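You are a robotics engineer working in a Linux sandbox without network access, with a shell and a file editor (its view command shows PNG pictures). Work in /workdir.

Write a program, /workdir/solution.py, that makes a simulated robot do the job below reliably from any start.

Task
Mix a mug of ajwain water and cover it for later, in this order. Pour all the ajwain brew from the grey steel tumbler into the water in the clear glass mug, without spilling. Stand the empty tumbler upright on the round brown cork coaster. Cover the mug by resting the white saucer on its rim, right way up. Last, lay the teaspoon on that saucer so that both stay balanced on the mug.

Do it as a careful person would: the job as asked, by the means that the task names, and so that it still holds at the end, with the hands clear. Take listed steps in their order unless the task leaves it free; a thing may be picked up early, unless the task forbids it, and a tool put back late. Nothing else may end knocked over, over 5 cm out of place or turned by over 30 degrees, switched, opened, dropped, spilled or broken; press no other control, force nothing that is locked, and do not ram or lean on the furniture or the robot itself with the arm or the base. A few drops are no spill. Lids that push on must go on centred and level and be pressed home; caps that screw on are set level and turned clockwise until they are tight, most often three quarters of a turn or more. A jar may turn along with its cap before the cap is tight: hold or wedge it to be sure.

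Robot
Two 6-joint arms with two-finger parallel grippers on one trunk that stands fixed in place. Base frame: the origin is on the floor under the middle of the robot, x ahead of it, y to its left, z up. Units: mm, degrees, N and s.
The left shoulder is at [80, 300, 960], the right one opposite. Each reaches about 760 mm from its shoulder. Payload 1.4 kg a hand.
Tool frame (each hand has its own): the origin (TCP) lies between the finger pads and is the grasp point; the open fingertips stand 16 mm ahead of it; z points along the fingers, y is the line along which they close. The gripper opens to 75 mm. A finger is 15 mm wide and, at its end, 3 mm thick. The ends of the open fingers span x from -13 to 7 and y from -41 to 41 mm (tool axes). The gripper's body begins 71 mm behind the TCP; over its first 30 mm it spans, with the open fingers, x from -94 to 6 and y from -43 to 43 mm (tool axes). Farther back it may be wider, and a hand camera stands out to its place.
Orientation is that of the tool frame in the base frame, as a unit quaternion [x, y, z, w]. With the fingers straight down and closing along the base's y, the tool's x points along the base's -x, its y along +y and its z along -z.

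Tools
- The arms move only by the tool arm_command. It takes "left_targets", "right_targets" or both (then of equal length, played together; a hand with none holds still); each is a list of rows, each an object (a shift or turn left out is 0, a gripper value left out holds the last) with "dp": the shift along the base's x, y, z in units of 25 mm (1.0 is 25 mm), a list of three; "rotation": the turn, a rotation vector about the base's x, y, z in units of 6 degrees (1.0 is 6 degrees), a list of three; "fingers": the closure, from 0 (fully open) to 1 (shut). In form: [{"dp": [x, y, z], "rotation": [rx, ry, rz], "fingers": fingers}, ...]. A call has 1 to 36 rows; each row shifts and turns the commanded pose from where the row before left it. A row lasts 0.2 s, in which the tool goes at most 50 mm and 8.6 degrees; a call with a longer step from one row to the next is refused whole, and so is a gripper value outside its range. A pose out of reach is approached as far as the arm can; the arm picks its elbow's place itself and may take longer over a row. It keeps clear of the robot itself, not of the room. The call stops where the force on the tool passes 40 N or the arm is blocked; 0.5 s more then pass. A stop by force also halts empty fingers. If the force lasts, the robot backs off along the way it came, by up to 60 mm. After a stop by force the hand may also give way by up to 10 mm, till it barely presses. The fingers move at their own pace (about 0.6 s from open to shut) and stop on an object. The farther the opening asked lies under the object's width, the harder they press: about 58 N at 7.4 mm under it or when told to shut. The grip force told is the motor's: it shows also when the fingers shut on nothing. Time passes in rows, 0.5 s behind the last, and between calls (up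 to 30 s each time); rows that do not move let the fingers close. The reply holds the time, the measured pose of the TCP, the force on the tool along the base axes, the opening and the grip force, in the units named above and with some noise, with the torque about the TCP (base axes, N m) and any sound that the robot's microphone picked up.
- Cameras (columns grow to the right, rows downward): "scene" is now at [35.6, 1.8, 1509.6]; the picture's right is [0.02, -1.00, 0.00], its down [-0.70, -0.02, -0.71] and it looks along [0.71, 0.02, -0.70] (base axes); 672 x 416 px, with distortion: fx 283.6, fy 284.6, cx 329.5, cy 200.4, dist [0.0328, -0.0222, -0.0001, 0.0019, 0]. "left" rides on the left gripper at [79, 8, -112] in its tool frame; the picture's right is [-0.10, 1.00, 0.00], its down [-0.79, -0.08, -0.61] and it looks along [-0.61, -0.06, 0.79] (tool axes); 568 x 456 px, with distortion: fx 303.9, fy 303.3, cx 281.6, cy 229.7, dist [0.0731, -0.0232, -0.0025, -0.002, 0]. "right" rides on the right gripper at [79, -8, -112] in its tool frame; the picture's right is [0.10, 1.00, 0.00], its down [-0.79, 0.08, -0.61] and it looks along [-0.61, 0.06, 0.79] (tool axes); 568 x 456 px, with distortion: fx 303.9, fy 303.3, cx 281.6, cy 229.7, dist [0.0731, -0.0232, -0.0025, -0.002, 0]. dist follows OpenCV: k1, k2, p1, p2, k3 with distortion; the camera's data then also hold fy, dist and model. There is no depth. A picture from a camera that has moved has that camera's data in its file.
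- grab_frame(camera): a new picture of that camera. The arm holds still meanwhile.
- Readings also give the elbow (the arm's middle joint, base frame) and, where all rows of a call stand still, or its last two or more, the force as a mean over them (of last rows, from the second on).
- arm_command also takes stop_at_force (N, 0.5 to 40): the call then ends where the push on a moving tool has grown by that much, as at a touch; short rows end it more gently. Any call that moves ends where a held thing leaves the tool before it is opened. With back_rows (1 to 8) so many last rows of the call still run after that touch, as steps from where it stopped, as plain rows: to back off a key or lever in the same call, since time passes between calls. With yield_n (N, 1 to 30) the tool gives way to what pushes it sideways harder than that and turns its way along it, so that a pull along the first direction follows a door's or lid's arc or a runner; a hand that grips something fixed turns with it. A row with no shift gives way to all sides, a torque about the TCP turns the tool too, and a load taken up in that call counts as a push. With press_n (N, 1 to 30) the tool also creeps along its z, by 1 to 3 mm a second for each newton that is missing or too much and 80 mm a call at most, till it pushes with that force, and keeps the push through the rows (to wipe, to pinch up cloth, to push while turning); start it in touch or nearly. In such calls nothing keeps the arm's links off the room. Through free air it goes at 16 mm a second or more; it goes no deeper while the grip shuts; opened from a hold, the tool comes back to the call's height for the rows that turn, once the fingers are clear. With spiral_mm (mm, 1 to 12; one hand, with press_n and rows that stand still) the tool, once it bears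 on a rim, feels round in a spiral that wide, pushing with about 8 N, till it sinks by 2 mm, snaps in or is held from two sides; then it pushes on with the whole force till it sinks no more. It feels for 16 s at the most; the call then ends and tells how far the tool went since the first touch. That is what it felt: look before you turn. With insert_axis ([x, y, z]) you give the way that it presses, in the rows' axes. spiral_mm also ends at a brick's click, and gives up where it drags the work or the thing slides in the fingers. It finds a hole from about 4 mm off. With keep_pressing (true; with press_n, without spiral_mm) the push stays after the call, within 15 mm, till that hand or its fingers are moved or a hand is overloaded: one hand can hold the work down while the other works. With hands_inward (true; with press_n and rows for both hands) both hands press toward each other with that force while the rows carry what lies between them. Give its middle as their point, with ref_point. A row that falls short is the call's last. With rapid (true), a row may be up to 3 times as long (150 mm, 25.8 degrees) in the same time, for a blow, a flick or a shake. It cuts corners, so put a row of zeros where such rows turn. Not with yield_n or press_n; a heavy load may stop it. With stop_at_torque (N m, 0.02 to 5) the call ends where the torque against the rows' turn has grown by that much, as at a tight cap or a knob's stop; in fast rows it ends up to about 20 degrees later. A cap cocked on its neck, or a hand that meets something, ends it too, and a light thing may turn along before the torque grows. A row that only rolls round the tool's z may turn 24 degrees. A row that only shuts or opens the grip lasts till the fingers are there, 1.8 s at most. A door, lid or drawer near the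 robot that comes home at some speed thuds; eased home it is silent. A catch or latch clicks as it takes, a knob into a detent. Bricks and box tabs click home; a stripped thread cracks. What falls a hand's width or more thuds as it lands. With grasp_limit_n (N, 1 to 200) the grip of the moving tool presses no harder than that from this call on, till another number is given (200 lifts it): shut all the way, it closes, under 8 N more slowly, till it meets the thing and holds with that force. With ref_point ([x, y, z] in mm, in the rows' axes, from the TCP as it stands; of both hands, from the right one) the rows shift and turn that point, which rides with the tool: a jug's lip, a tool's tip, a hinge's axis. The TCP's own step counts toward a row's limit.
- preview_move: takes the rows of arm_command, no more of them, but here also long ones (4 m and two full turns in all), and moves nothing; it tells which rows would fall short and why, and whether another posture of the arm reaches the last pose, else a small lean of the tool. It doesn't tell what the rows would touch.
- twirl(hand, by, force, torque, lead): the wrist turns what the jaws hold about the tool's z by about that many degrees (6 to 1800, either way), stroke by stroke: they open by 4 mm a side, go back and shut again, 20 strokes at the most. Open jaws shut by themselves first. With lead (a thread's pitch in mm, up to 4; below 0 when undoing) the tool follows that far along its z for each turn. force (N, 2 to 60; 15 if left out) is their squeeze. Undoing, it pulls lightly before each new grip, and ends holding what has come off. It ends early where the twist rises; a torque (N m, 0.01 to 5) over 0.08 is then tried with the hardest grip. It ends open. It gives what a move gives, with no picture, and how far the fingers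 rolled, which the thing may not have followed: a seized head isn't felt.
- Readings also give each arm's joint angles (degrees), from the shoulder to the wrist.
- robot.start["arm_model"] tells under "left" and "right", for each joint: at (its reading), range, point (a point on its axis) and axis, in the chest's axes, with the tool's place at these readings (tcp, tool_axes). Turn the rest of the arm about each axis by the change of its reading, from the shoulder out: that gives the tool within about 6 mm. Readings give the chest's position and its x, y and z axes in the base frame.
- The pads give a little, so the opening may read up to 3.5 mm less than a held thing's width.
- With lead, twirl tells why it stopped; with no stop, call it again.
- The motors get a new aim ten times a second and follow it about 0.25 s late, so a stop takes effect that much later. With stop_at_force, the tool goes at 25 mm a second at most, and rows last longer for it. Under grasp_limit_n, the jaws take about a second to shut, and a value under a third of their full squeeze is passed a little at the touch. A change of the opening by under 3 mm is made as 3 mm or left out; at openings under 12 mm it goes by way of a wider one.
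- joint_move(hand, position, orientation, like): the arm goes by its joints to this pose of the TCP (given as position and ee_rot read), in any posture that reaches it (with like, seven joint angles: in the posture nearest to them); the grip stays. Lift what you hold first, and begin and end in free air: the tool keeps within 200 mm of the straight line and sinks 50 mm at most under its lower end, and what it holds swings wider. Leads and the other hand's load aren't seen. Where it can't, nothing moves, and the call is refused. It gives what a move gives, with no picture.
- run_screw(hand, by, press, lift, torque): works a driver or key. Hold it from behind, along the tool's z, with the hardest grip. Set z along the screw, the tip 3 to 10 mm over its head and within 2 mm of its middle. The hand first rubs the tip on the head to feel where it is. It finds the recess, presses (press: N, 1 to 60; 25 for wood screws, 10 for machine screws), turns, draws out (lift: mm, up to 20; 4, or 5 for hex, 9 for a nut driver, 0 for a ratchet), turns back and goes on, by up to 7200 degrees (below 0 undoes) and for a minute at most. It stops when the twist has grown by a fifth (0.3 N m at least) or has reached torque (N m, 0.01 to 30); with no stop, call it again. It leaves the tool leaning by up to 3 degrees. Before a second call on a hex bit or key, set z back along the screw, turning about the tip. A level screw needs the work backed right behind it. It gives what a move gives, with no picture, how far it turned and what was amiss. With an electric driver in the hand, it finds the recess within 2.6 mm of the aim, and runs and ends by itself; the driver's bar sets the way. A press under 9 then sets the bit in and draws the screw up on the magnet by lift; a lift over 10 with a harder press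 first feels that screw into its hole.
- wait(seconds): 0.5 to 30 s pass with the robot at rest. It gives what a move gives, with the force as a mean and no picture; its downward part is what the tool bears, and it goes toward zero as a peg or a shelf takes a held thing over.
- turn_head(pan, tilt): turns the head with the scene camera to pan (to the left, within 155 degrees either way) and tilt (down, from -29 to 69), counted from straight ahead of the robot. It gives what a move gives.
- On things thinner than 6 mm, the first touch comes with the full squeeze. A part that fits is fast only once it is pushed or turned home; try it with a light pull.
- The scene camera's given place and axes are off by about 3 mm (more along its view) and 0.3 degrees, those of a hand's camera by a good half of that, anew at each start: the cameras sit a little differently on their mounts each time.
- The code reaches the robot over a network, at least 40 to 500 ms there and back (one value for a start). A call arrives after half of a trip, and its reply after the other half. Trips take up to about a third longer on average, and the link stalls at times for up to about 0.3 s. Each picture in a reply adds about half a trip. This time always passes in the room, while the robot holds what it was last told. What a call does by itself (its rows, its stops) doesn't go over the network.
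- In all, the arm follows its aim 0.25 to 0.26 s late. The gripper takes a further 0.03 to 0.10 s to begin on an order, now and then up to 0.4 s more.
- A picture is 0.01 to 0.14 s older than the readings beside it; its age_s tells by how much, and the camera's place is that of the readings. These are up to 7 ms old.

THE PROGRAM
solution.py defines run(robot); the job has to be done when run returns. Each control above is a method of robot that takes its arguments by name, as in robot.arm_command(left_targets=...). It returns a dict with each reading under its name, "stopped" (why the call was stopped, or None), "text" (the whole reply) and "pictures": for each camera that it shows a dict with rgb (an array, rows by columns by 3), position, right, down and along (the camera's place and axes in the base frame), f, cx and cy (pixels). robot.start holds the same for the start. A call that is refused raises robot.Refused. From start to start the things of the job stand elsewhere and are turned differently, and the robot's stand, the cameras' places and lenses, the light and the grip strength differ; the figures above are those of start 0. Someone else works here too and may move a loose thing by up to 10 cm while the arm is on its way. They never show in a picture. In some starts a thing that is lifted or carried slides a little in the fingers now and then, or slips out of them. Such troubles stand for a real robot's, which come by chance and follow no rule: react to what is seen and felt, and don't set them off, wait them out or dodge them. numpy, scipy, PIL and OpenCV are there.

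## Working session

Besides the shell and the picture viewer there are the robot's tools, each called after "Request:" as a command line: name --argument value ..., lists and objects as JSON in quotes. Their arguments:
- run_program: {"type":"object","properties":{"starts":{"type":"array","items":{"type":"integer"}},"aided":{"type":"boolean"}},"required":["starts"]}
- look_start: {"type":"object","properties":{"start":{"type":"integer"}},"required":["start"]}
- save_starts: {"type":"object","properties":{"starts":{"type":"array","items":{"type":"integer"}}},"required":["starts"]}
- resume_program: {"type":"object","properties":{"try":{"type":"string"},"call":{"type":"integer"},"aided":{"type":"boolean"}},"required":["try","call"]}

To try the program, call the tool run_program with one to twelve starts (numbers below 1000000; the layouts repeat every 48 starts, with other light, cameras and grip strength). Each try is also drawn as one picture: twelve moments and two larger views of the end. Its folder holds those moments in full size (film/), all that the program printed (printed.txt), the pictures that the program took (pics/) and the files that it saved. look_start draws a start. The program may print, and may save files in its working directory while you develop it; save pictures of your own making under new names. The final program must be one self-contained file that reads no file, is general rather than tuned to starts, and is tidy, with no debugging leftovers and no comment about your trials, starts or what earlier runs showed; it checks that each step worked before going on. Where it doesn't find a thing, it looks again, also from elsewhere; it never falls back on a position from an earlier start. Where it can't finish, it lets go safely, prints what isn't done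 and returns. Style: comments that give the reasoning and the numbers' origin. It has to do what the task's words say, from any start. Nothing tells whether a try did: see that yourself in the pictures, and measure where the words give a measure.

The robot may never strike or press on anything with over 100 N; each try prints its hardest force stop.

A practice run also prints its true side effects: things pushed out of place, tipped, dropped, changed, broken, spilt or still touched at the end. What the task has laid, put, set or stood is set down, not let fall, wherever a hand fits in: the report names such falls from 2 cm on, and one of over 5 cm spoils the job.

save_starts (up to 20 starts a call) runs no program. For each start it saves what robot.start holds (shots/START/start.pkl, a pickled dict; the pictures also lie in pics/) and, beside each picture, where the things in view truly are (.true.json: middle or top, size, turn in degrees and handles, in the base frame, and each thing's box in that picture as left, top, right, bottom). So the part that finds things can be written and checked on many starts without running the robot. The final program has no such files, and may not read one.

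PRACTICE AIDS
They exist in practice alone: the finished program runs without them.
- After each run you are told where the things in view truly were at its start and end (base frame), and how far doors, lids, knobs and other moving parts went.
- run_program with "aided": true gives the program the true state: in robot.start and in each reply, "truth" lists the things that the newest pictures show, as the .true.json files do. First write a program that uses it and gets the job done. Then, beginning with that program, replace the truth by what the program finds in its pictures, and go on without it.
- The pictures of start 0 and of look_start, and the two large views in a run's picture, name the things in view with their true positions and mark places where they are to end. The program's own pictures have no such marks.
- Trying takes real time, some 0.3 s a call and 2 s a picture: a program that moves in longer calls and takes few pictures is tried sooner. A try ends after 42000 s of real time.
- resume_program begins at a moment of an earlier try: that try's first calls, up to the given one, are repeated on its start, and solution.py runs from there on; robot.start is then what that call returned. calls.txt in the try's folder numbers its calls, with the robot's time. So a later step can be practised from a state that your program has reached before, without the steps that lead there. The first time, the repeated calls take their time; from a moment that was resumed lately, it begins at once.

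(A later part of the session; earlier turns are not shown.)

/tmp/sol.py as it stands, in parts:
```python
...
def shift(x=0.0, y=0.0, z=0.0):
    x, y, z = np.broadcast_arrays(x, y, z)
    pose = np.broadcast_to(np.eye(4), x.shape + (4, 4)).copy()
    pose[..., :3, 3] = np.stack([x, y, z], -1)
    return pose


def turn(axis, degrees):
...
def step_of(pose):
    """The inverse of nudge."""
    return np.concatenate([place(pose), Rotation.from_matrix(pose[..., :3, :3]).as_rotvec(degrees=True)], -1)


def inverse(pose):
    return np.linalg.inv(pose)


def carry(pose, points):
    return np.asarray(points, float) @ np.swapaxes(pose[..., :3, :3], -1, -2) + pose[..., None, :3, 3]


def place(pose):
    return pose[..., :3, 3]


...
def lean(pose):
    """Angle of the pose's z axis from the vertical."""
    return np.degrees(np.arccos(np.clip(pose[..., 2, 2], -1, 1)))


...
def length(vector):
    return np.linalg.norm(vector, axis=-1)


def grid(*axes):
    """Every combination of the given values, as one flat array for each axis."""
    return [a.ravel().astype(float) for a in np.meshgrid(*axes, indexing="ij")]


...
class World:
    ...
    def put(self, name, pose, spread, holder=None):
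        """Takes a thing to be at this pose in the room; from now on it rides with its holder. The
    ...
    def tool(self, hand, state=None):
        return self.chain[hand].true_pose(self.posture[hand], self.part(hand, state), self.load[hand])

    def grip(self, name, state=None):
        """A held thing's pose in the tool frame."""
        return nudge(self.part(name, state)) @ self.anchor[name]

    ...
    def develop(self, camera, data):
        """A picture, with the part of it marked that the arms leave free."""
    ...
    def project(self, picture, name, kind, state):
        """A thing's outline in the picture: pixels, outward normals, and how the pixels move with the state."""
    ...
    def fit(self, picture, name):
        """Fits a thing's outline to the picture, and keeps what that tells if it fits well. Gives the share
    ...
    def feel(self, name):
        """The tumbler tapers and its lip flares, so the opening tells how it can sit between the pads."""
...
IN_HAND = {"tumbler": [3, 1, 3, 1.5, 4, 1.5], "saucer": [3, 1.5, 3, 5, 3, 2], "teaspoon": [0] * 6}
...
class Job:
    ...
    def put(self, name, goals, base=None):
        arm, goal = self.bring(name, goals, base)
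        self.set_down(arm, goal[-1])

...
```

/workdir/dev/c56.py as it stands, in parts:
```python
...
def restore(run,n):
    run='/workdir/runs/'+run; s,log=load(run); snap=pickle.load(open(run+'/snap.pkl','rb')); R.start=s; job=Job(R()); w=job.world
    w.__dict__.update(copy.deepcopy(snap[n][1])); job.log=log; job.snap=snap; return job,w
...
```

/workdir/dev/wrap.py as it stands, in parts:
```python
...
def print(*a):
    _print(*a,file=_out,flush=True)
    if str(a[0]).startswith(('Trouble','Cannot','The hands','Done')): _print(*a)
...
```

```bash
cd /workdir; cat src/p4.py | tail -n +421
```

```text
            return
        approach, tool = world.pose(name) @ relative
        arm.settle(approach, 4)
        arm.line(tool)
        arm.settle(tool, 2)
        if name == "teaspoon":                       # makes sure that the fingertips are down on the worktop
            arm.line(shift(0, 0, -3) @ tool)
        arm.fingers(0, grasp_limit_n=SQUEEZE[name])
        if name == "tumbler" and lean(tool) > 108:   # a flat hand does not get to its lip
            self.deepen(arm, tool)
        if not LEAST_WIDTH[name] < arm.opening < MOST_WIDTH[name]:
            self.misses[arm.hand, grip.tobytes()] += 1
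            return self.let_go(arm, name)
        spot = arm.pose @ inverse(grip)
        world.put(name, spot, IN_HAND[name], arm.hand)
        world.load[arm.hand] = self.weight[name]
        arm.line(shift(0, 0, 30) @ arm.pose)
        if self.check_grip(arm) == 0 and not self.misses[arm.hand, grip.tobytes()]:
            self.misses[arm.hand, grip.tobytes()] += 1       # it does not sit in the fingers as meant
            self.set_down(arm, spot)

    def deepen(self, arm, tool):
        """Takes the tumbler a little deeper until the fingers bear on its lip too: from a shallower grip it
        creeps out. Empty, it needs less of that."""
        for depth in (3, 6, 9):
            if LEAST_WIDTH["tumbler"] < arm.opening < LIP_WIDTH - (2 if self.pours else 0):
                arm.fingers(OPEN)
                arm.settle(shift(*depth * tool[:2, 2]) @ tool, 2)
                arm.fingers(0)

    def rake(self):
        """A teaspoon that lies crosswise cannot be gripped far out or close before something tall. The
        fingertips then come down beyond it and draw it in. It follows straightest if drawn by its neck."""
        world = self.world
        along, side, swing, pitch, pull = grid([-35, -20, -5, 6], [90, -90], np.arange(-45, 46, 15),
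                                               [39, 45, 55, 70], [35, 55, 75])
        beyond = (16 + 18 * np.abs(np.sin(np.radians(swing)))) / np.cos(np.radians(swing))    # both tips clear it
        lanes = shift(along) @ turn("z", side + swing)
        tips = aim(0, pitch) @ shift(-7, 0, -16)
        strokes = np.stack([lanes @ shift(out, 0, up) @ tips
                            for out, up in ((beyond, 30), (beyond, 0), (-pull, 0), (-pull, 30))], 1)
        drawn = lanes @ shift(-pull - 8) @ turn("z", -side) @ shift(-along)       # it ends square to the fingers
        cost = (6 - along) / 2 + np.abs(swing) / 3 + np.abs(pitch - 55) / 3 + np.abs(pull - 55) / 2
        cost += self.brink("teaspoon", world.pose("teaspoon") @ drawn)
        arm, index = self.plan_stroke(world.pose("teaspoon") @ strokes, cost, ["teaspoon"])
        if index is None:
            raise Trouble("neither hand can get at the teaspoon")
        self.park(self.other(arm))
        arm.fingers(FORK)
        arm.travel(world.pose("teaspoon") @ strokes[index, 0], 20)
        if self.in_place("teaspoon", arm):
            above, *rest = world.pose("teaspoon") @ strokes[index]
            arm.settle(above, 3)
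            for pose in rest:
                arm.line(pose, 6)
            world.stand("teaspoon", world.pose("teaspoon") @ drawn[index])
            self.search("teaspoon")

    def check_grip(self, arm):
        """Looks how the held thing sits in the fingers now, and at whatever else is in view. Gives 0 if the
        held thing should show, but does not."""
        picture = self.picture(arm.hand)
        share = self.world.fit_in_hand(picture, arm.held, IN_HAND[arm.held])
        for name in DRUMS:
            if name != arm.held:
                self.world.check(picture, name)
        return share

    def tool_for(self, arm, poses):
        """Where the tool must be for the held thing to have these poses."""
        return poses @ inverse(self.world.grip(arm.held))

    def hover(self, arm, goal):
        """Carries the held thing to the start of a goal, and looks how it has come through."""
        arm.travel(self.tool_for(arm, goal[0]), 20)
        self.check_grip(arm)

    def confirm(self, arm, goals):
        """Plans afresh with all that is known now. Gives the goal if the hand is close to its start."""
        goal = self.plan_held(arm, goals)[2]
        if goal is not None and strides(np.stack([arm.pose, self.tool_for(arm, goal[0])]))[0] < 45:
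            arm.line(self.tool_for(arm, goal[0]))
            return goal

    def bring(self, name, goals, base=None, later=None):
        """Carries a thing to the start of one of the goals, which may be at another thing, its base. Gives
        the arm and that goal."""
        for _ in range(TRIES):
            arm, goal = self.fetch(name, goals, later)
            self.hover(arm, goal)
            if (not base or self.in_place(base, arm)) and (goal := self.confirm(arm, goals)) is not None:
                return arm, goal
        raise Trouble(f"the {name} or its place keeps shifting")

    def put(self, name, goals, base=None):
        arm, goal = self.bring(name, goals, base)
        self.set_down(arm, goal[-1])

    def renew_grip(self, arm):
        """Between flat pads the round tumbler is only safe while the fingertips are past its axis. If it has
        slid farther out than that, it is set down to be taken afresh. Tells whether it was."""
        tool = inverse(self.world.grip("tumbler"))
        past_axis = place(tool @ shift(0, 0, 16))[:2] @ tool[:2, 2] / length(tool[:2, 2])
        if past_axis > 1 or self.regrips >= 3:       # it may be that no deeper grip reaches
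            return False
        self.regrips += 1
        self.put("tumbler", self.aside("tumbler"))
        return True

    def let_go(self, arm, name):
        arm.fingers(JAWS[name])
        start = arm.pose
        if name == "tumbler":                        # its lip is wider than the open fingers: out before up
            arm.line(start @ shift(0, 0, -30))
        arm.line(start @ WITHDRAW[name])

    def set_down(self, arm, pose):
        """Lowers the held thing until it rests, lets go and withdraws."""
        name, tool = arm.held, self.tool_for(arm, pose)
        posture, height = arm.solve(tool)[0], place(tool)[2]
        if name == "teaspoon":                       # a nearly straight arm wavers in height, and could press on it
            height += np.interp(posture[2], [20, 35], [5, 0])
        above = arm.poses(arm.swung(posture, height + 16))
        arm.line(above)
        arm.settle(above, 3.5, leeway=6)
        arm.lower(height + 6)                        # this step takes up the joint's friction, the next is exact
        arm.lower(height - 2)
        if name == "tumbler":
            self.bottom_out(arm, tool)
        self.world.release(name)
        arm.follow(arm.posture, 4)                   # the arm stops bearing the weight
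        self.let_go(arm, name)

    def bottom_out(self, arm, tool):
        """Makes sure that the tumbler is down. Let go from higher up, it would hang in the open fingers
        by its lip. If it is not, the hand camera is likely on the worktop: the next try keeps that higher."""
        for _ in range(2):
            if place(arm.pose)[2] > place(tool)[2] + 4:
                arm.lower(place(tool)[2] - 2)
        if place(arm.pose)[2] > place(tool)[2] + 8:
            arm.headroom += 4
            arm.line(shift(0, 0, 25) @ tool)
            raise Trouble("the tumbler does not come down")

    def clear_hands(self):
        """After a slip or a stop: empty hands open, back out the way they point, and park."""
        for arm in self.arms.values():
            if not arm.held and place(arm.pose)[0] > 280:
                arm.fingers(max(arm.opening, JAWS["teaspoon"]))
                arm.line(shift(0, 0, 15) @ arm.pose @ shift(0, 0, -55))
        self.park()

    def give_up(self):
        """Stands whatever is still held on a free spot of the worktop, and takes the hands away."""
        for arm in self.arms.values():
            if arm.held:
                goal = self.plan_held(arm, self.aside(arm.held))[2]
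                if goal is None:
                    raise Trouble(f"no free spot for the {arm.held}, which the {arm.hand} hand still holds")
                self.hover(arm, goal)
                self.set_down(arm, goal[-1])
        self.clear_hands()

    # ------------------------------------------------------------ the steps

    def pour(self):
        """Tips the tumbler out over the mug, following it in the fingers as it goes."""
        world = self.world
        if not world.holder["tumbler"]:
            self.search("tumbler")
        arm, goal = self.bring("tumbler", self.over_mug, "mug", self.on_coaster)
        if self.renew_grip(arm):
            return self.pour()
        plain_water = self.plain_water.setdefault(arm.hand, world.water_colour(self.picture(arm.hand)))
        mug = place(world.pose("mug"))

        def move(poses, pace):
            arm.follow(arm.solve(self.tool_for(arm, poses))[0], pace)

        try:
            move(goal[:6], 14)                       # to 45 degrees, where nothing runs yet
            self.look(arm.hand, ["mug"])
            if length(place(world.pose("mug")) - mug) > 15:
                raise Trouble("the mug has been moved")
            for stretch in (goal[6:8], goal[8:11], goal[11:], goal[-1:]):
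                self.check_grip(arm)
                world.load[arm.hand] = np.interp(lean(stretch[-1]), [60, 95], [self.weight["tumbler"], EMPTY_TUMBLER])
                move(stretch, 5)
            self.robot.wait(seconds=3)               # the last of it drains
            self.weight["tumbler"] = EMPTY_TUMBLER
            self.pours += lean(world.pose("tumbler")) > 97
        finally:
            if arm.held:                             # back the same way, so that drips still land in the mug
                move(goal[lean(goal) < lean(world.pose("tumbler")) + 1][::-1], 12)
        self.check_grip(arm)
        # The brew tints the water. A tumbler that has been upended over the mug twice is empty anyway.
        tint = length(world.water_colour(self.picture(arm.hand)) - plain_water)
        if self.pours < (2 if tint < 0.025 else 1):
            raise Trouble("the brew has not been seen to go into the mug")

    def rests_on(self, name, base):
        """Looks where a thing is, with the hands out of the way. Tells whether it sits well on its base."""
        world = self.world
        if name == "teaspoon" and length(world.offset(name, base)) < CENTRED[name]:
            self.search(base)
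            if world.dark_share(self.picture("scene")) > 0.02:       # it covers a twentieth of the dish
                return True
        self.search(name)
        return length(world.offset(name, base)) < CENTRED[name] and name != "teaspoon"

    def put_on(self, name, goals, base):
        if self.world.holder[name] or not self.rests_on(name, base):
            self.put(name, goals, base)
            if not self.rests_on(name, base):
                raise Trouble(f"the {name} does not sit well on the {base}")

    def stand_tumbler(self):
        """Stands it on the coaster. While its foot may overhang, it is pushed farther on or else set down anew."""
        world = self.world
        if world.holder["tumbler"]:
            self.renew_grip(self.arms[world.holder["tumbler"]])
        self.put_on("tumbler", self.on_coaster, "coaster")
        # The foot's radius is 24 mm less than the coaster's. Once the mug is covered, it is left alone if it can be.
        for _ in range(3):
            if length(world.offset("tumbler", "coaster")) > (30 if self.covered() else 17):
                if not self.push_tumbler():
                    if self.choose("tumbler", self.holds("tumbler", self.on_coaster))[0] > RELAY:
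                        break
                    self.put("tumbler", self.on_coaster, "coaster")
                self.put_on("tumbler", self.on_coaster, "coaster")
        if length(world.offset("tumbler", "coaster")) > 44:
            self.put("tumbler", self.on_coaster, "coaster")
            raise Trouble("the tumbler was half off the coaster")

    def push_tumbler(self):
        """Pushes it toward the coaster's middle. The fingertips need not get round it for that, and so reach
        some 30 mm farther; a longer stroke than 25 mm could tip it over. Tells whether an arm reached."""
        world = self.world
        offset = world.offset("tumbler", "coaster")
        swing, height, pitch, push = grid(np.arange(-30, 31, 6), [30, 40, 50, 60], np.arange(12, 31, 2),
                                          [10, 15, 20, 25])
        start = at(world.pose("tumbler")) @ turn("z", bearing(-offset))
        tips = turn("z", swing) @ shift(-26.5, 0, height) @ aim(0, pitch) @ shift(0, 0, -16)
        ways = np.stack([start @ shift(-24) @ tips, start @ shift(push) @ tips], 1)
        cost = np.abs(swing) / 3 + height / 3 + 3 * np.abs(min(length(offset), 25) - push)
        arm, index = self.plan_stroke(ways, cost, ["tumbler", "coaster"])
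        if index is not None:
            arm.fingers(FORK)
            arm.travel(ways[index, 0], 20)
            arm.settle(ways[index, 0], 3)
            arm.line(ways[index, 1], 4)
            arm.line(ways[index, 0])
            world.stand("tumbler", start @ shift(push[index], 0, COUNTER + SEATS["coaster"][1] - place(start)[2]))
        return index is not None

    def covered(self):
        """Whether the saucer was on the mug when last seen."""
        return not self.world.holder["saucer"] and length(self.world.offset("saucer", "mug")) < SEATS["mug"][0]

    def cover_mug(self):
        """The saucer will overhang the mug. If the teaspoon would then be hard to get at, it is moved first,
        unless it is the saucer in its present place that blocks it."""
        world = self.world
        if not world.holder["saucer"] and not self.covered():
            free_now = self.can_take("teaspoon")
            now, world.anchor["saucer"] = world.anchor["saucer"], world.pose("mug") @ shift(0, 0, SEATS["mug"][1])
            holds = self.holds("teaspoon", self.on_saucer)
            hard = self.choose("teaspoon", holds)[0] > holds[0][0] + RELAY
            move = world.holder["teaspoon"] or hard and (free_now or not self.can_take("teaspoon"))
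            aside = move and self.aside("teaspoon", *holds[0][1:])
            world.anchor["saucer"] = now
            if move:
                self.put("teaspoon", aside)
        self.put_on("saucer", self.on_mug, "mug")

    def lay_teaspoon(self):
        """Lays it on the saucer. Should it have got in under the saucer's rim, the mug is uncovered for it."""
        world = self.world
        if (self.covered() and place(world.pose("teaspoon"))[2] < COUNTER + 5 and not world.holder["teaspoon"]
                and length(world.offset("teaspoon", "mug")) < 160 and not self.can_take("teaspoon")):
            self.put("saucer", self.aside("saucer"))
        if not self.covered():
            self.cover_mug()
        self.put_on("teaspoon", self.on_saucer, "saucer")

    def insist(self, step):
        """Carries out a step; after trouble it clears the hands and starts that step afresh."""
        for attempt in range(ATTEMPTS):
            try:
                if attempt:
                    self.clear_hands()
                for arm in self.arms.values():       # trouble that keeps coming may stem from misjudged errors
                    if attempt % 3 == 2 and step != self.survey and not arm.held:
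                        self.calibrate(arm)
                return step()
            except Trouble as trouble:
                print(f"Trouble: {trouble}.")
        raise Trouble(f"{ATTEMPTS} attempts have failed")


def run(robot):
    job = Job(robot)
    placing = [("stand the tumbler on the coaster", job.stand_tumbler),
               ("cover the mug with the saucer", job.cover_mug),
               ("lay the teaspoon on the saucer", job.lay_teaspoon)]
    whole = [("find the things", job.survey), ("pour the brew into the mug", job.pour), *placing]
    try:
        for steps in (whole, placing):               # the second round checks that it all still holds
            while steps:
                job.insist(steps[0][1])
                steps.pop(0)
        print("Done.")
    except (Trouble, robot.Refused) as trouble:
        print(f"Cannot go on: {trouble}. Not done or not confirmed: {'; '.join(words for words, _ in steps)}.")
        try:
            job.give_up()
        except (Trouble, robot.Refused) as trouble:
            print(f"The hands are not clear: {trouble}.")
```

```bash
cd /workdir/dev; cat c80.py; echo ------; cat c86.py; echo -----; cat c82.py; echo ----; cat c84.py; python c80.py 317:50 317:52 317:59 317:63
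```

```text
from c56 import *
import sys
ims=[]
for a in sys.argv[1:]:
    run,n=a.split(':'); n=int(n); run=os.path.basename(sorted(glob.glob('/workdir/runs/*_start'+run))[-1])
    job,w=restore(run,n); cam,sn=job.snap[n]; pic=w.develop(cam,job.log[n-1][2]['pictures'][cam])
    nx=job.snap[min([k for k in job.snap if k>n] or [n])][1]
    if nx['holder']==sn['holder']: w.state,w.anchor=copy.deepcopy((nx['state'],nx['anchor']))
    im=np.clip(255*(pic.rgb[...,::-1]/255)**.6,0,255).astype(np.uint8); z=1.6
    im=cv2.resize(im,None,fx=z,fy=z,interpolation=cv2.INTER_CUBIC)
    fr=cv2.resize(pic.free,None,fx=z,fy=z,interpolation=cv2.INTER_NEAREST).astype(np.uint8)
    cv2.drawContours(im,cv2.findContours(fr,cv2.RETR_LIST,cv2.CHAIN_APPROX_NONE)[0],-1,(255,80,0),1)
    pts,px,_,_=w.project(pic,'tumbler','tumbler side',w.state)
    for p in px: cv2.circle(im,tuple(int(round((a+.5)*z-.5)) for a in p),1,(0,255,0),-1)
    im=im[110:660,250:680].copy(); cv2.putText(im,a,(5,18),0,.55,(0,255,255),1); ims.append(im)
    print(a,'eye',place(inverse(w.pose('tumbler'))@w.eye(pic)).round())
mosaic(ims,5)
------
"""replays the holding periods of the tumbler with the present code; prints seat and share at each check"""
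from c56 import *
import sys,re
def seat(w):
    g=inverse(w.grip('tumbler')); tip=carry(g,[[0,0,16]])[0]; d=g[:2,2]/length(g[:2,2]); return 'd%.0f h%.0f p%.0f'%(tip[:2]@d,tip[2],lean(g)-90)
for run in sorted(sum([glob.glob('/workdir/runs/'+a+'*') for a in sys.argv[1:2]],[])):
    txt=open(run+'/dev.txt').read(); old={int(m[1]):m[2] for m in re.finditer(r'#(\d+) grip  tum .*? (d-?\d+ h-?\d+ p-?\d+)',txt)}
    if not old: continue
    job,w=restore(os.path.basename(run),min(old)); prev=None; line=''
    for n in sorted(job.snap):
        cam,sn=job.snap[n]; h=sn['holder'].get('tumbler')
        if not h: prev=None; continue
        if prev!=h:
            w.__dict__.update(copy.deepcopy(sn)); line+='\n  '
            w.last_opening=[r for k,_,r in job.log[:n-2] if isinstance(r,dict) and h+'_grip_width' in r][-1][h+'_grip_width']
        else: w.__dict__.update(copy.deepcopy({k:sn[k] for k in ('posture','opening','load')}))
        prev=h; pic=w.develop(cam,job.log[n-1][2]['pictures'][cam])
        if n in old:
            t=time.time(); r=w.fit_in_hand(pic,'tumbler',IN_HAND['tumbler']); t=time.time()-t
            a,b=[np.array(re.findall(r'-?\d+',s),float) for s in (seat(w),old[n])]
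            line+=' #%d %s%s %s%s |'%(n,'LOST' if not r else '%.0f'%(100*r),'*' if t>.5 else '',seat(w),' (was %s)'%old[n] if abs(a-b).max()>4 else '')
            if str(n) in sys.argv[2:]:
                im=np.clip(255*(pic.rgb[...,::-1]/255)**.6,0,255).astype(np.uint8); z=2.2; im=cv2.resize(im,None,fx=z,fy=z,interpolation=cv2.INTER_CUBIC)
                for p in w.project(pic,'tumbler','tumbler side',w.state)[1]: cv2.circle(im,tuple(int(round((a+.5)*z-.5)) for a in p),1,(0,255,0),-1)
                cv2.imwrite('/tmp/ih_%s_%d.png'%(run[-3:],n),im[160:860,370:900])
            for k in DRUMS:
                if k!='tumbler': w.check(pic,k)
        else:
            for k in DRUMS: w.check(pic,k)
    print(run[-12:],line,flush=True)
-----
from c56 import *
import sys
# fits from a given seat offset, draws zoomed
ims=[]
for a in sys.argv[1:]:
    run,n,x,z,sw=a.split(':'); n=int(n); run=os.path.basename(sorted(glob.glob('/workdir/runs/*_start'+run))[-1])
    job,w=restore(run,n); cam,sn=job.snap[n]; pic=w.develop(cam,job.log[n-1][2]['pictures'][cam]); b=w.grip('tumbler')
    w.put('tumbler',w.tool(cam)@shift(float(x),0,float(z))@turn('y',float(sw))@b,[1.5,1,1.5,1,2,1],cam); r=w.fit(pic,'tumbler')
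    im=np.clip(255*(pic.rgb[...,::-1]/255)**.6,0,255).astype(np.uint8); z=2.2
    im=cv2.resize(im,None,fx=z,fy=z,interpolation=cv2.INTER_CUBIC)
    fr=cv2.resize(pic.free,None,fx=z,fy=z,interpolation=cv2.INTER_NEAREST).astype(np.uint8)
    cv2.drawContours(im,cv2.findContours(fr,cv2.RETR_LIST,cv2.CHAIN_APPROX_NONE)[0],-1,(255,80,0),1)
    pts,px,_,_=w.project(pic,'tumbler','tumbler side',w.state)
    for p in px: cv2.circle(im,tuple(int(round((a+.5)*z-.5)) for a in p),1,(0,255,0),-1)
    im=im[60:860,370:900].copy(); cv2.putText(im,a,(5,18),0,.55,(0,255,255),1); ims.append(im)
    print(a,r,step_of(w.grip('tumbler')@inverse(b)).round(),'eye',place(inverse(w.pose('tumbler'))@w.eye(pic)).round())
mosaic(ims,4)
----
"""replays the holding periods of the tumbler with the present code; prints seat and share at each check"""
from c56 import *
import sys,re
def seat(w):
    g=inverse(w.grip('tumbler')); tip=carry(g,[[0,0,16]])[0]; d=g[:2,2]/length(g[:2,2]); return 'd%.0f h%.0f p%.0f'%(tip[:2]@d,tip[2],lean(g)-90)
for run in sorted(sum([glob.glob('/workdir/runs/'+a+'*') for a in sys.argv[1:]],[])):
    txt=open(run+'/dev.txt').read(); old={int(m[1]):m[2] for m in re.finditer(r'#(\d+) grip  tum .*? (d-?\d+ h-?\d+ p-?\d+)',txt)}
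    if not old: continue
    job,w=restore(os.path.basename(run),min(old)); prev=None; line=''
    for n in sorted(job.snap):
        cam,sn=job.snap[n]; h=sn['holder'].get('tumbler')
        if not h: prev=None; continue
        if prev!=h:
            w.__dict__.update(copy.deepcopy(sn)); line+='\n  '
            w.last_opening=[r for k,_,r in job.log[:n-2] if isinstance(r,dict) and h+'_grip_width' in r][-1][h+'_grip_width']
        else: w.__dict__.update(copy.deepcopy({k:sn[k] for k in ('posture','opening','load')}))
        prev=h; pic=w.develop(cam,job.log[n-1][2]['pictures'][cam])
        if n in old:
            t=time.time(); r=w.fit_in_hand(pic,'tumbler',IN_HAND['tumbler']); t=time.time()-t
            a,b=[np.array(re.findall(r'-?\d+',s),float) for s in (seat(w),old[n])]
            line+=' #%d %s%s %s%s |'%(n,'LOST' if not r else '%.0f'%(100*r),'*' if t>.5 else '',seat(w),' (was %s)'%old[n] if abs(a-b).max()>4 else '')
            for k in DRUMS:
                if k!='tumbler': w.check(pic,k)
        else:
            for k in DRUMS: w.check(pic,k)
    print(run[-12:],line,flush=True)
317:50 eye [-143.    7.   24.]
317:52 eye [-143.    7.   24.]
317:59 eye [-142.    7.   30.]
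317:63 eye [-142.    7.   31.]
```

View /workdir/dev/t.png

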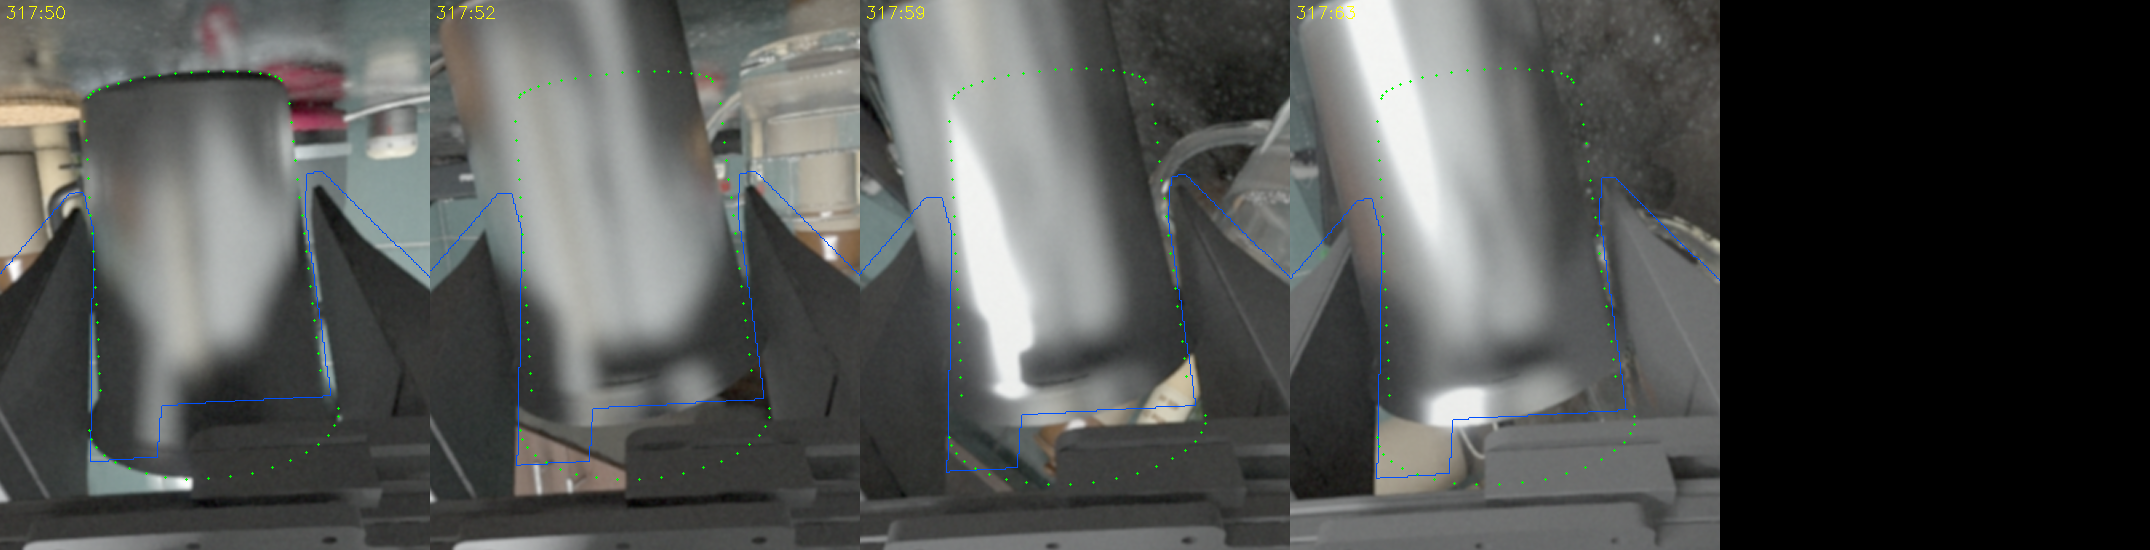

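```bash
cd /workdir/dev; cat pic.py; ls ../runs/052_start317/pics | head -80; python pic.py 052_start317 3 1.2 50 52 53 54 59 63
```

```text
"""pic.py run ncols scale idx...: pictures by their number in the dev log"""
import sys,glob,pickle,os,subprocess
run=sorted(glob.glob('/workdir/runs/'+sys.argv[1]+'*'))[0]; s,log=pickle.load(open(run+'/log.pkl','rb'))
files=sorted((f for f in glob.glob(run+'/pics/*.png') if not os.path.basename(f).startswith('000')),key=lambda f:int(os.path.basename(f).split('_')[0]))
m={i+1:files.pop(0) for i,(k,kw,r) in enumerate(log) if k=='grab_frame' and files}
import cv2,numpy as np
n,sc=int(sys.argv[2]),float(sys.argv[3]); ims=[]
for a in sys.argv[4:]:
    im=cv2.imread(m[int(a)]); im=(255*(im/255)**.75).astype(np.uint8)
    if not m[int(a)].endswith('scene.png'): im=im[::-1,::-1].copy()
    im=cv2.resize(im,None,fx=sc,fy=sc,interpolation=cv2.INTER_CUBIC if sc>1 else cv2.INTER_AREA); cv2.putText(im,'#'+a,(5,18),0,.55,(0,255,255),1); ims.append(im)
h=max(i.shape[0] for i in ims);w=max(i.shape[1] for i in ims)
ims=[cv2.copyMakeBorder(i,0,h-i.shape[0],0,w-i.shape[1],0) for i in ims]
while len(ims)%n: ims.append(np.zeros_like(ims[0]))
cv2.imwrite('/workdir/dev/t.png',np.vstack([np.hstack(ims[i:i+n]) for i in range(0,len(ims),n)]))
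000_left.json
000_left.png
000_right.json
000_right.png
000_scene.json
000_scene.png
006_scene.json
006_scene.png
011_left.json
011_left.png
013_left.json
013_left.png
016_left.json
016_left.png
018_left.json
018_left.png
021_scene.json
021_scene.png
024_right.json
024_right.png
026_right.json
026_right.png
029_right.json
029_right.png
031_right.json
031_right.png
032_scene.json
032_scene.png
035_scene.json
035_scene.png
036_scene.json
036_scene.png
037_scene.json
037_scene.png
041_scene.json
041_scene.png
042_left.json
042_left.png
044_scene.json
044_scene.png
045_left.json
045_left.png
062_left.json
062_left.png
065_left.json
065_left.png
066_scene.json
066_scene.png
067_left.json
067_left.png
069_left.json
069_left.png
072_left.json
072_left.png
073_left.json
073_left.png
076_left.json
076_left.png
079_left.json
079_left.png
082_left.json
082_left.png
090_left.json
090_left.png
091_left.json
091_left.png
094_left.json
094_left.png
095_scene.json
095_scene.png
096_left.json
096_left.png
099_right.json
099_right.png
117_scene.json
117_scene.png
118_scene.json
118_scene.png
121_scene.json
121_scene.png
```

View /workdir/dev/t.png

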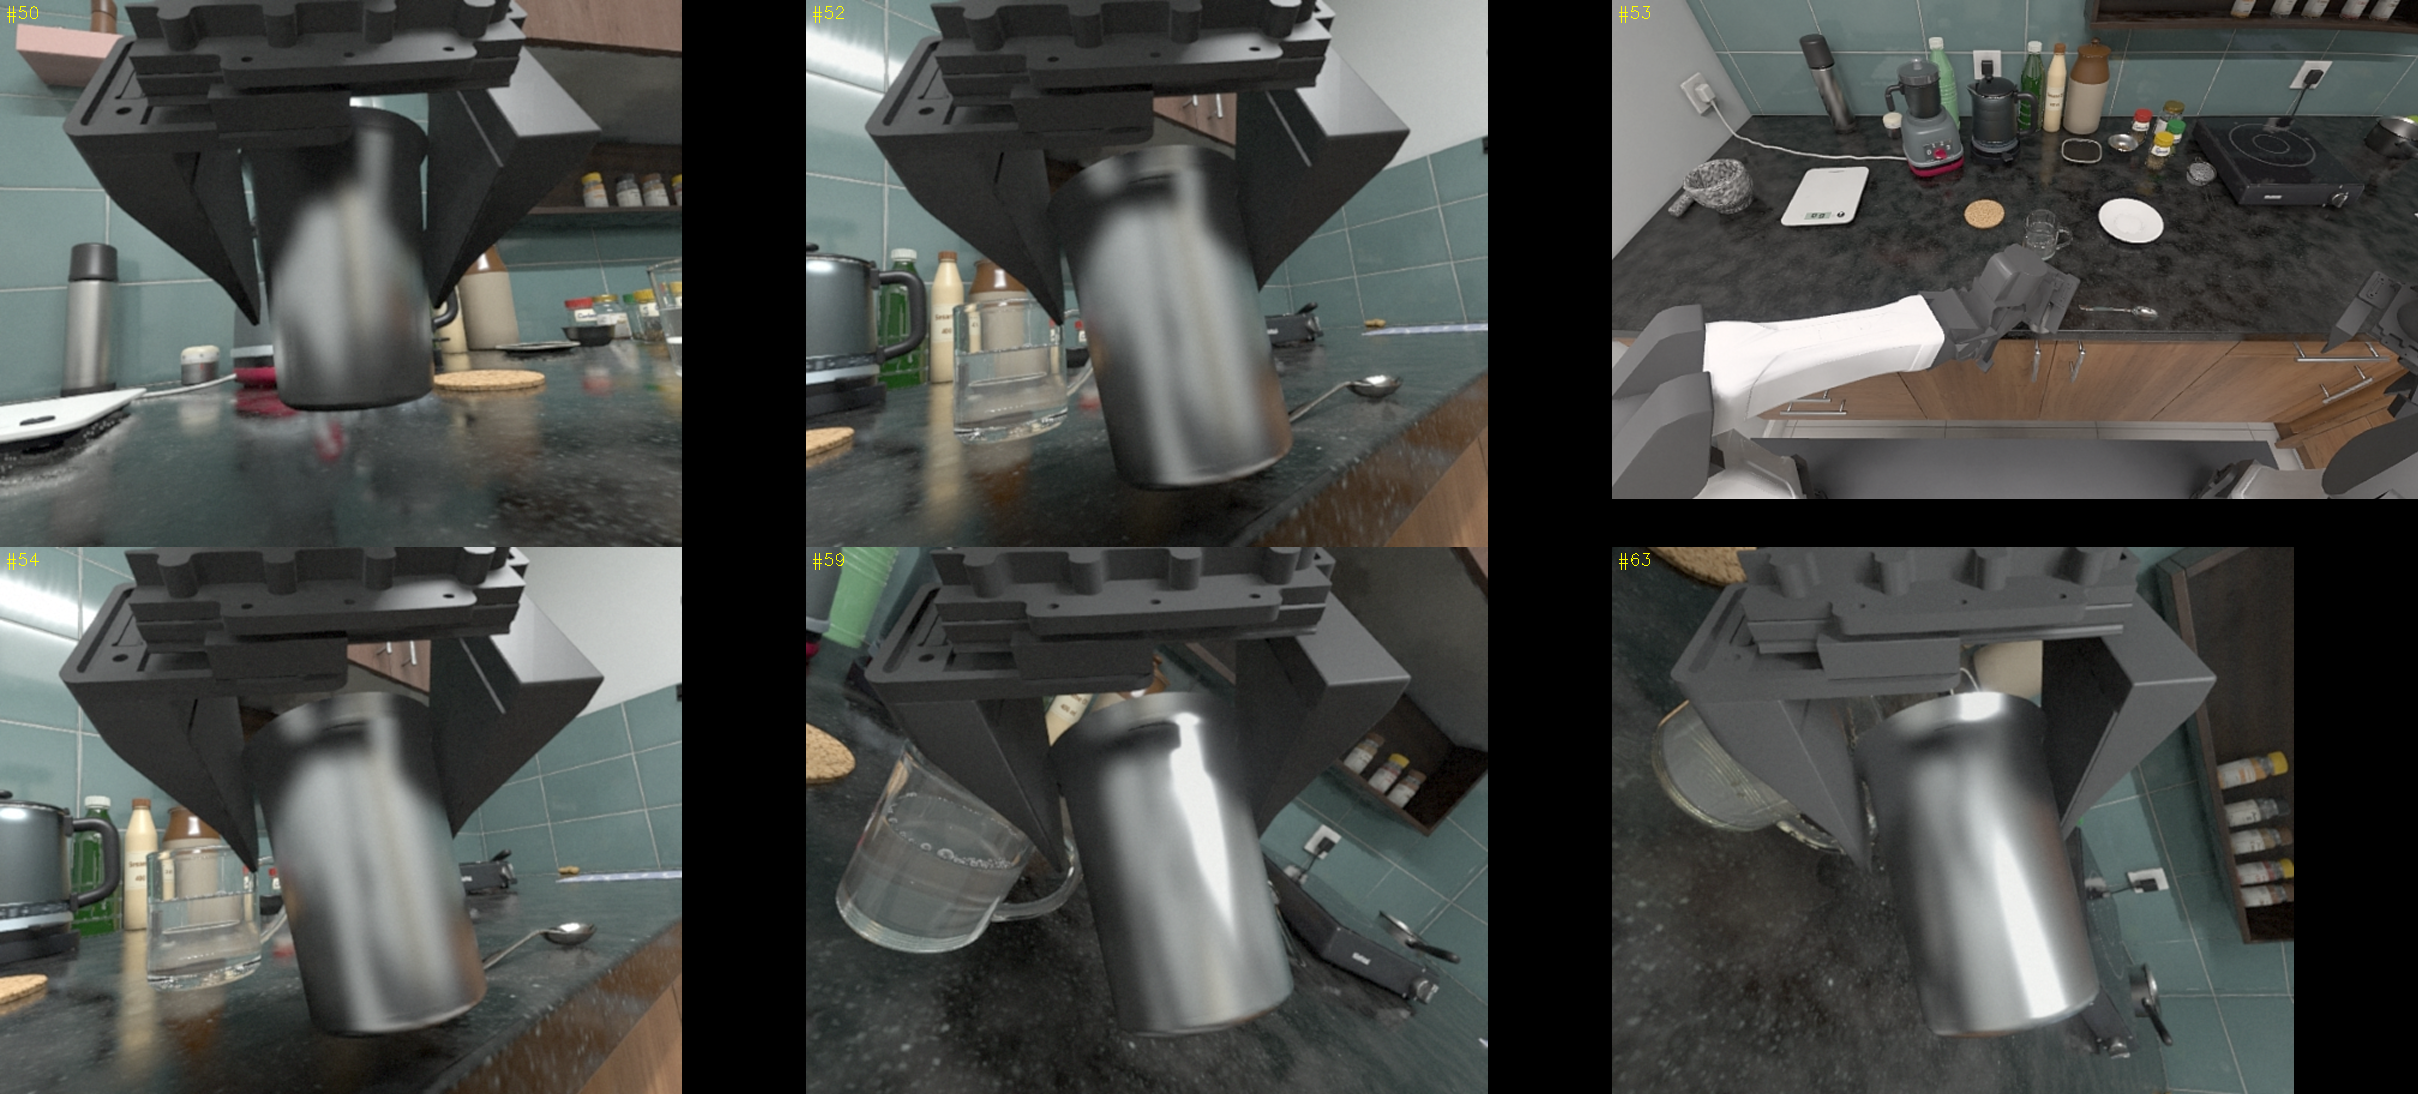

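```bash
cd /workdir/dev; cat > c88.py <<'E'
from c56 import *
import sys
# wide search of the seat, with roll
run,n=sys.argv[1].split(':'); n=int(n); run=os.path.basename(sorted(glob.glob('/workdir/runs/*_start'+run))[-1])
job,w=restore(run,n); cam,sn=job.snap[n]; pic=w.develop(cam,job.log[n-1][2]['pictures'][cam]); last=w.grip('tumbler')
def seat(w):
    g=inverse(w.grip('tumbler')); tip=carry(g,[[0,0,16]])[0]; d=g[:2,2]/length(g[:2,2]); return 'd%.0f h%.0f p%.0f roll%.0f y%.0f'%(tip[:2]@d,tip[2],lean(g)-90,np.degrees(np.arcsin(g[2,1])),place(w.grip('tumbler')@shift(0,0,93))[1])
res=[]; t=time.time()
X=grid([0,10,-10,20,30],[0,10,-10],[0,12,-12,24,36],[0,-10,10])
for x,z,sw,ro in zip(*X):
    s=shift(x,0,z+12)@turn('y',float(sw))@shift(0,0,-12)@last
    s=s@shift(0,0,90)@inverse(shift(0,0,0))
    top=place(s); s=s@shift(0,0,-90)
    ax=shift(*top)@turn('y',-28.)@turn('z',float(ro))@turn('y',28.)@shift(*-top)
    tr=copy.deepcopy(w); tr.put('tumbler',w.tool(cam)@ax@s,IN_HAND['tumbler'],cam); tr.feel('tumbler'); f=tr.fit(pic,'tumbler')
    if f: res.append((tr.evidence,f,(x,z,sw,ro),seat(tr),step_of(tr.grip('tumbler')@inverse(last)).round(),tr))
print(time.time()-t,len(X[0]),seat(w))
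res.sort(key=lambda r:-r[0])
for r in res[:14]: print('%.1f %.2f'%r[:2],*r[2:5])
if res:
    w=res[0][5]; im=np.clip(255*(pic.rgb[...,::-1]/255)**.6,0,255).astype(np.uint8); z=2; im=cv2.resize(im,None,fx=z,fy=z,interpolation=cv2.INTER_CUBIC)
    for p in w.project(pic,'tumbler','tumbler side',w.state)[1]: cv2.circle(im,tuple(int(round((a+.5)*z-.5)) for a in p),1,(0,255,0),-1)
    cv2.imwrite('t.png',im[::-1,::-1])
E
OMP_NUM_THREADS=1 python c88.py 317:59;  OMP_NUM_THREADS=1 python c88.py 317:52
```

```text
12.188935041427612 225 d9 h33 p29 roll-0 y0
12.5 0.72 (np.float64(30.0), np.float64(0.0), np.float64(12.0), np.float64(-10.0)) d16 h56 p18 roll8 y1 [21. -7.  1.  4. 10. -7.]
12.5 0.76 (np.float64(30.0), np.float64(-10.0), np.float64(0.0), np.float64(0.0)) d27 h49 p27 roll6 y1 [22. -5. -8.  1.  2. -6.]
10.5 0.68 (np.float64(20.0), np.float64(10.0), np.float64(0.0), np.float64(-10.0)) d16 h55 p20 roll8 y0 [20. -7.  1.  3.  9. -7.]
10.0 0.71 (np.float64(10.0), np.float64(-10.0), np.float64(0.0), np.float64(-10.0)) d25 h50 p24 roll7 y-0 [20. -7. -8.  2.  4. -7.]
9.0 0.69 (np.float64(30.0), np.float64(-10.0), np.float64(0.0), np.float64(-10.0)) d26 h51 p24 roll7 y0 [22. -7. -8.  3.  4. -6.]
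8.0 0.65 (np.float64(30.0), np.float64(0.0), np.float64(0.0), np.float64(-10.0)) d21 h54 p21 roll7 y1 [22. -7. -3.  3.  7. -7.]
8.0 0.67 (np.float64(20.0), np.float64(-10.0), np.float64(0.0), np.float64(-10.0)) d26 h50 p24 roll7 y-0 [21. -7. -8.  3.  4. -6.]
7.5 0.65 (np.float64(10.0), np.float64(0.0), np.float64(-12.0), np.float64(-10.0)) d24 h50 p25 roll7 y-0 [20. -7. -6.  0.  3. -8.]
7.5 0.65 (np.float64(30.0), np.float64(0.0), np.float64(0.0), np.float64(0.0)) d24 h52 p24 roll6 y1 [22. -5. -6.  2.  4. -6.]
7.0 0.69 (np.float64(20.0), np.float64(-10.0), np.float64(-12.0), np.float64(0.0)) d33 h45 p28 roll5 y3 [ 22.  -3. -16.   2.   0.  -5.]
6.5 0.67 (np.float64(30.0), np.float64(-10.0), np.float64(12.0), np.float64(0.0)) d30 h58 p12 roll2 y0 [ 25.  -2. -15.   0.  17.  -2.]
11.868519306182861 225 d10 h32 p29 roll-0 y0
16.5 0.82 (np.float64(30.0), np.float64(-10.0), np.float64(0.0), np.float64(-10.0)) d24 h52 p23 roll7 y0 [22. -7. -6.  3.  5. -7.]
15.5 0.80 (np.float64(20.0), np.float64(-10.0), np.float64(12.0), np.float64(-10.0)) d23 h52 p23 roll7 y-0 [21. -7. -5.  5.  5. -5.]
15.5 0.80 (np.float64(30.0), np.float64(0.0), np.float64(0.0), np.float64(-10.0)) d23 h53 p23 roll7 y0 [22. -7. -4.  3.  5. -7.]
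13.5 0.76 (np.float64(10.0), np.float64(0.0), np.float64(0.0), np.float64(-10.0)) d22 h52 p23 roll7 y-0 [21. -7. -3.  3.  5. -7.]
13.5 0.76 (np.float64(20.0), np.float64(0.0), np.float64(0.0), np.float64(-10.0)) d22 h52 p23 roll7 y0 [21. -7. -4.  3.  5. -7.]
12.5 0.73 (np.float64(20.0), np.float64(0.0), np.float64(12.0), np.float64(-10.0)) d18 h55 p20 roll7 y-0 [21. -7.  0.  4.  8. -6.]
12.5 0.73 (np.float64(30.0), np.float64(-10.0), np.float64(12.0), np.float64(-10.0)) d20 h55 p20 roll8 y0 [22. -7. -1.  5.  8. -6.]
11.5 0.71 (np.float64(20.0), np.float64(10.0), np.float64(0.0), np.float64(-10.0)) d17 h55 p21 roll7 y0 [21. -7.  1.  3.  8. -7.]
11.5 0.71 (np.float64(30.0), np.float64(10.0), np.float64(0.0), np.float64(-10.0)) d17 h56 p21 roll8 y0 [22. -7.  1.  2.  8. -8.]
10.5 0.70 (np.float64(20.0), np.float64(10.0), np.float64(-12.0), np.float64(-10.0)) d18 h54 p24 roll7 y0 [21. -7.  2.  1.  5. -7.]
9.5 0.67 (np.float64(30.0), np.float64(10.0), np.float64(12.0), np.float64(-10.0)) d16 h56 p19 roll8 y0 [21. -7.  2.  5.  9. -6.]
9.5 0.72 (np.float64(20.0), np.float64(-10.0), np.float64(0.0), np.float64(-10.0)) d30 h46 p29 roll6 y-1 [ 21.  -7. -11.   3.  -1.  -6.]
9.0 0.68 (np.float64(30.0), np.float64(0.0), np.float64(-12.0), np.float64(-10.0)) d24 h52 p23 roll7 y-0 [22. -7. -5.  1.  5. -7.]
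7.5 0.67 (np.float64(30.0), np.float64(-10.0), np.float64(-12.0), np.float64(-10.0)) d30 h44 p33 roll7 y-0 [ 21.  -7. -10.   2.  -4.  -7.]
```

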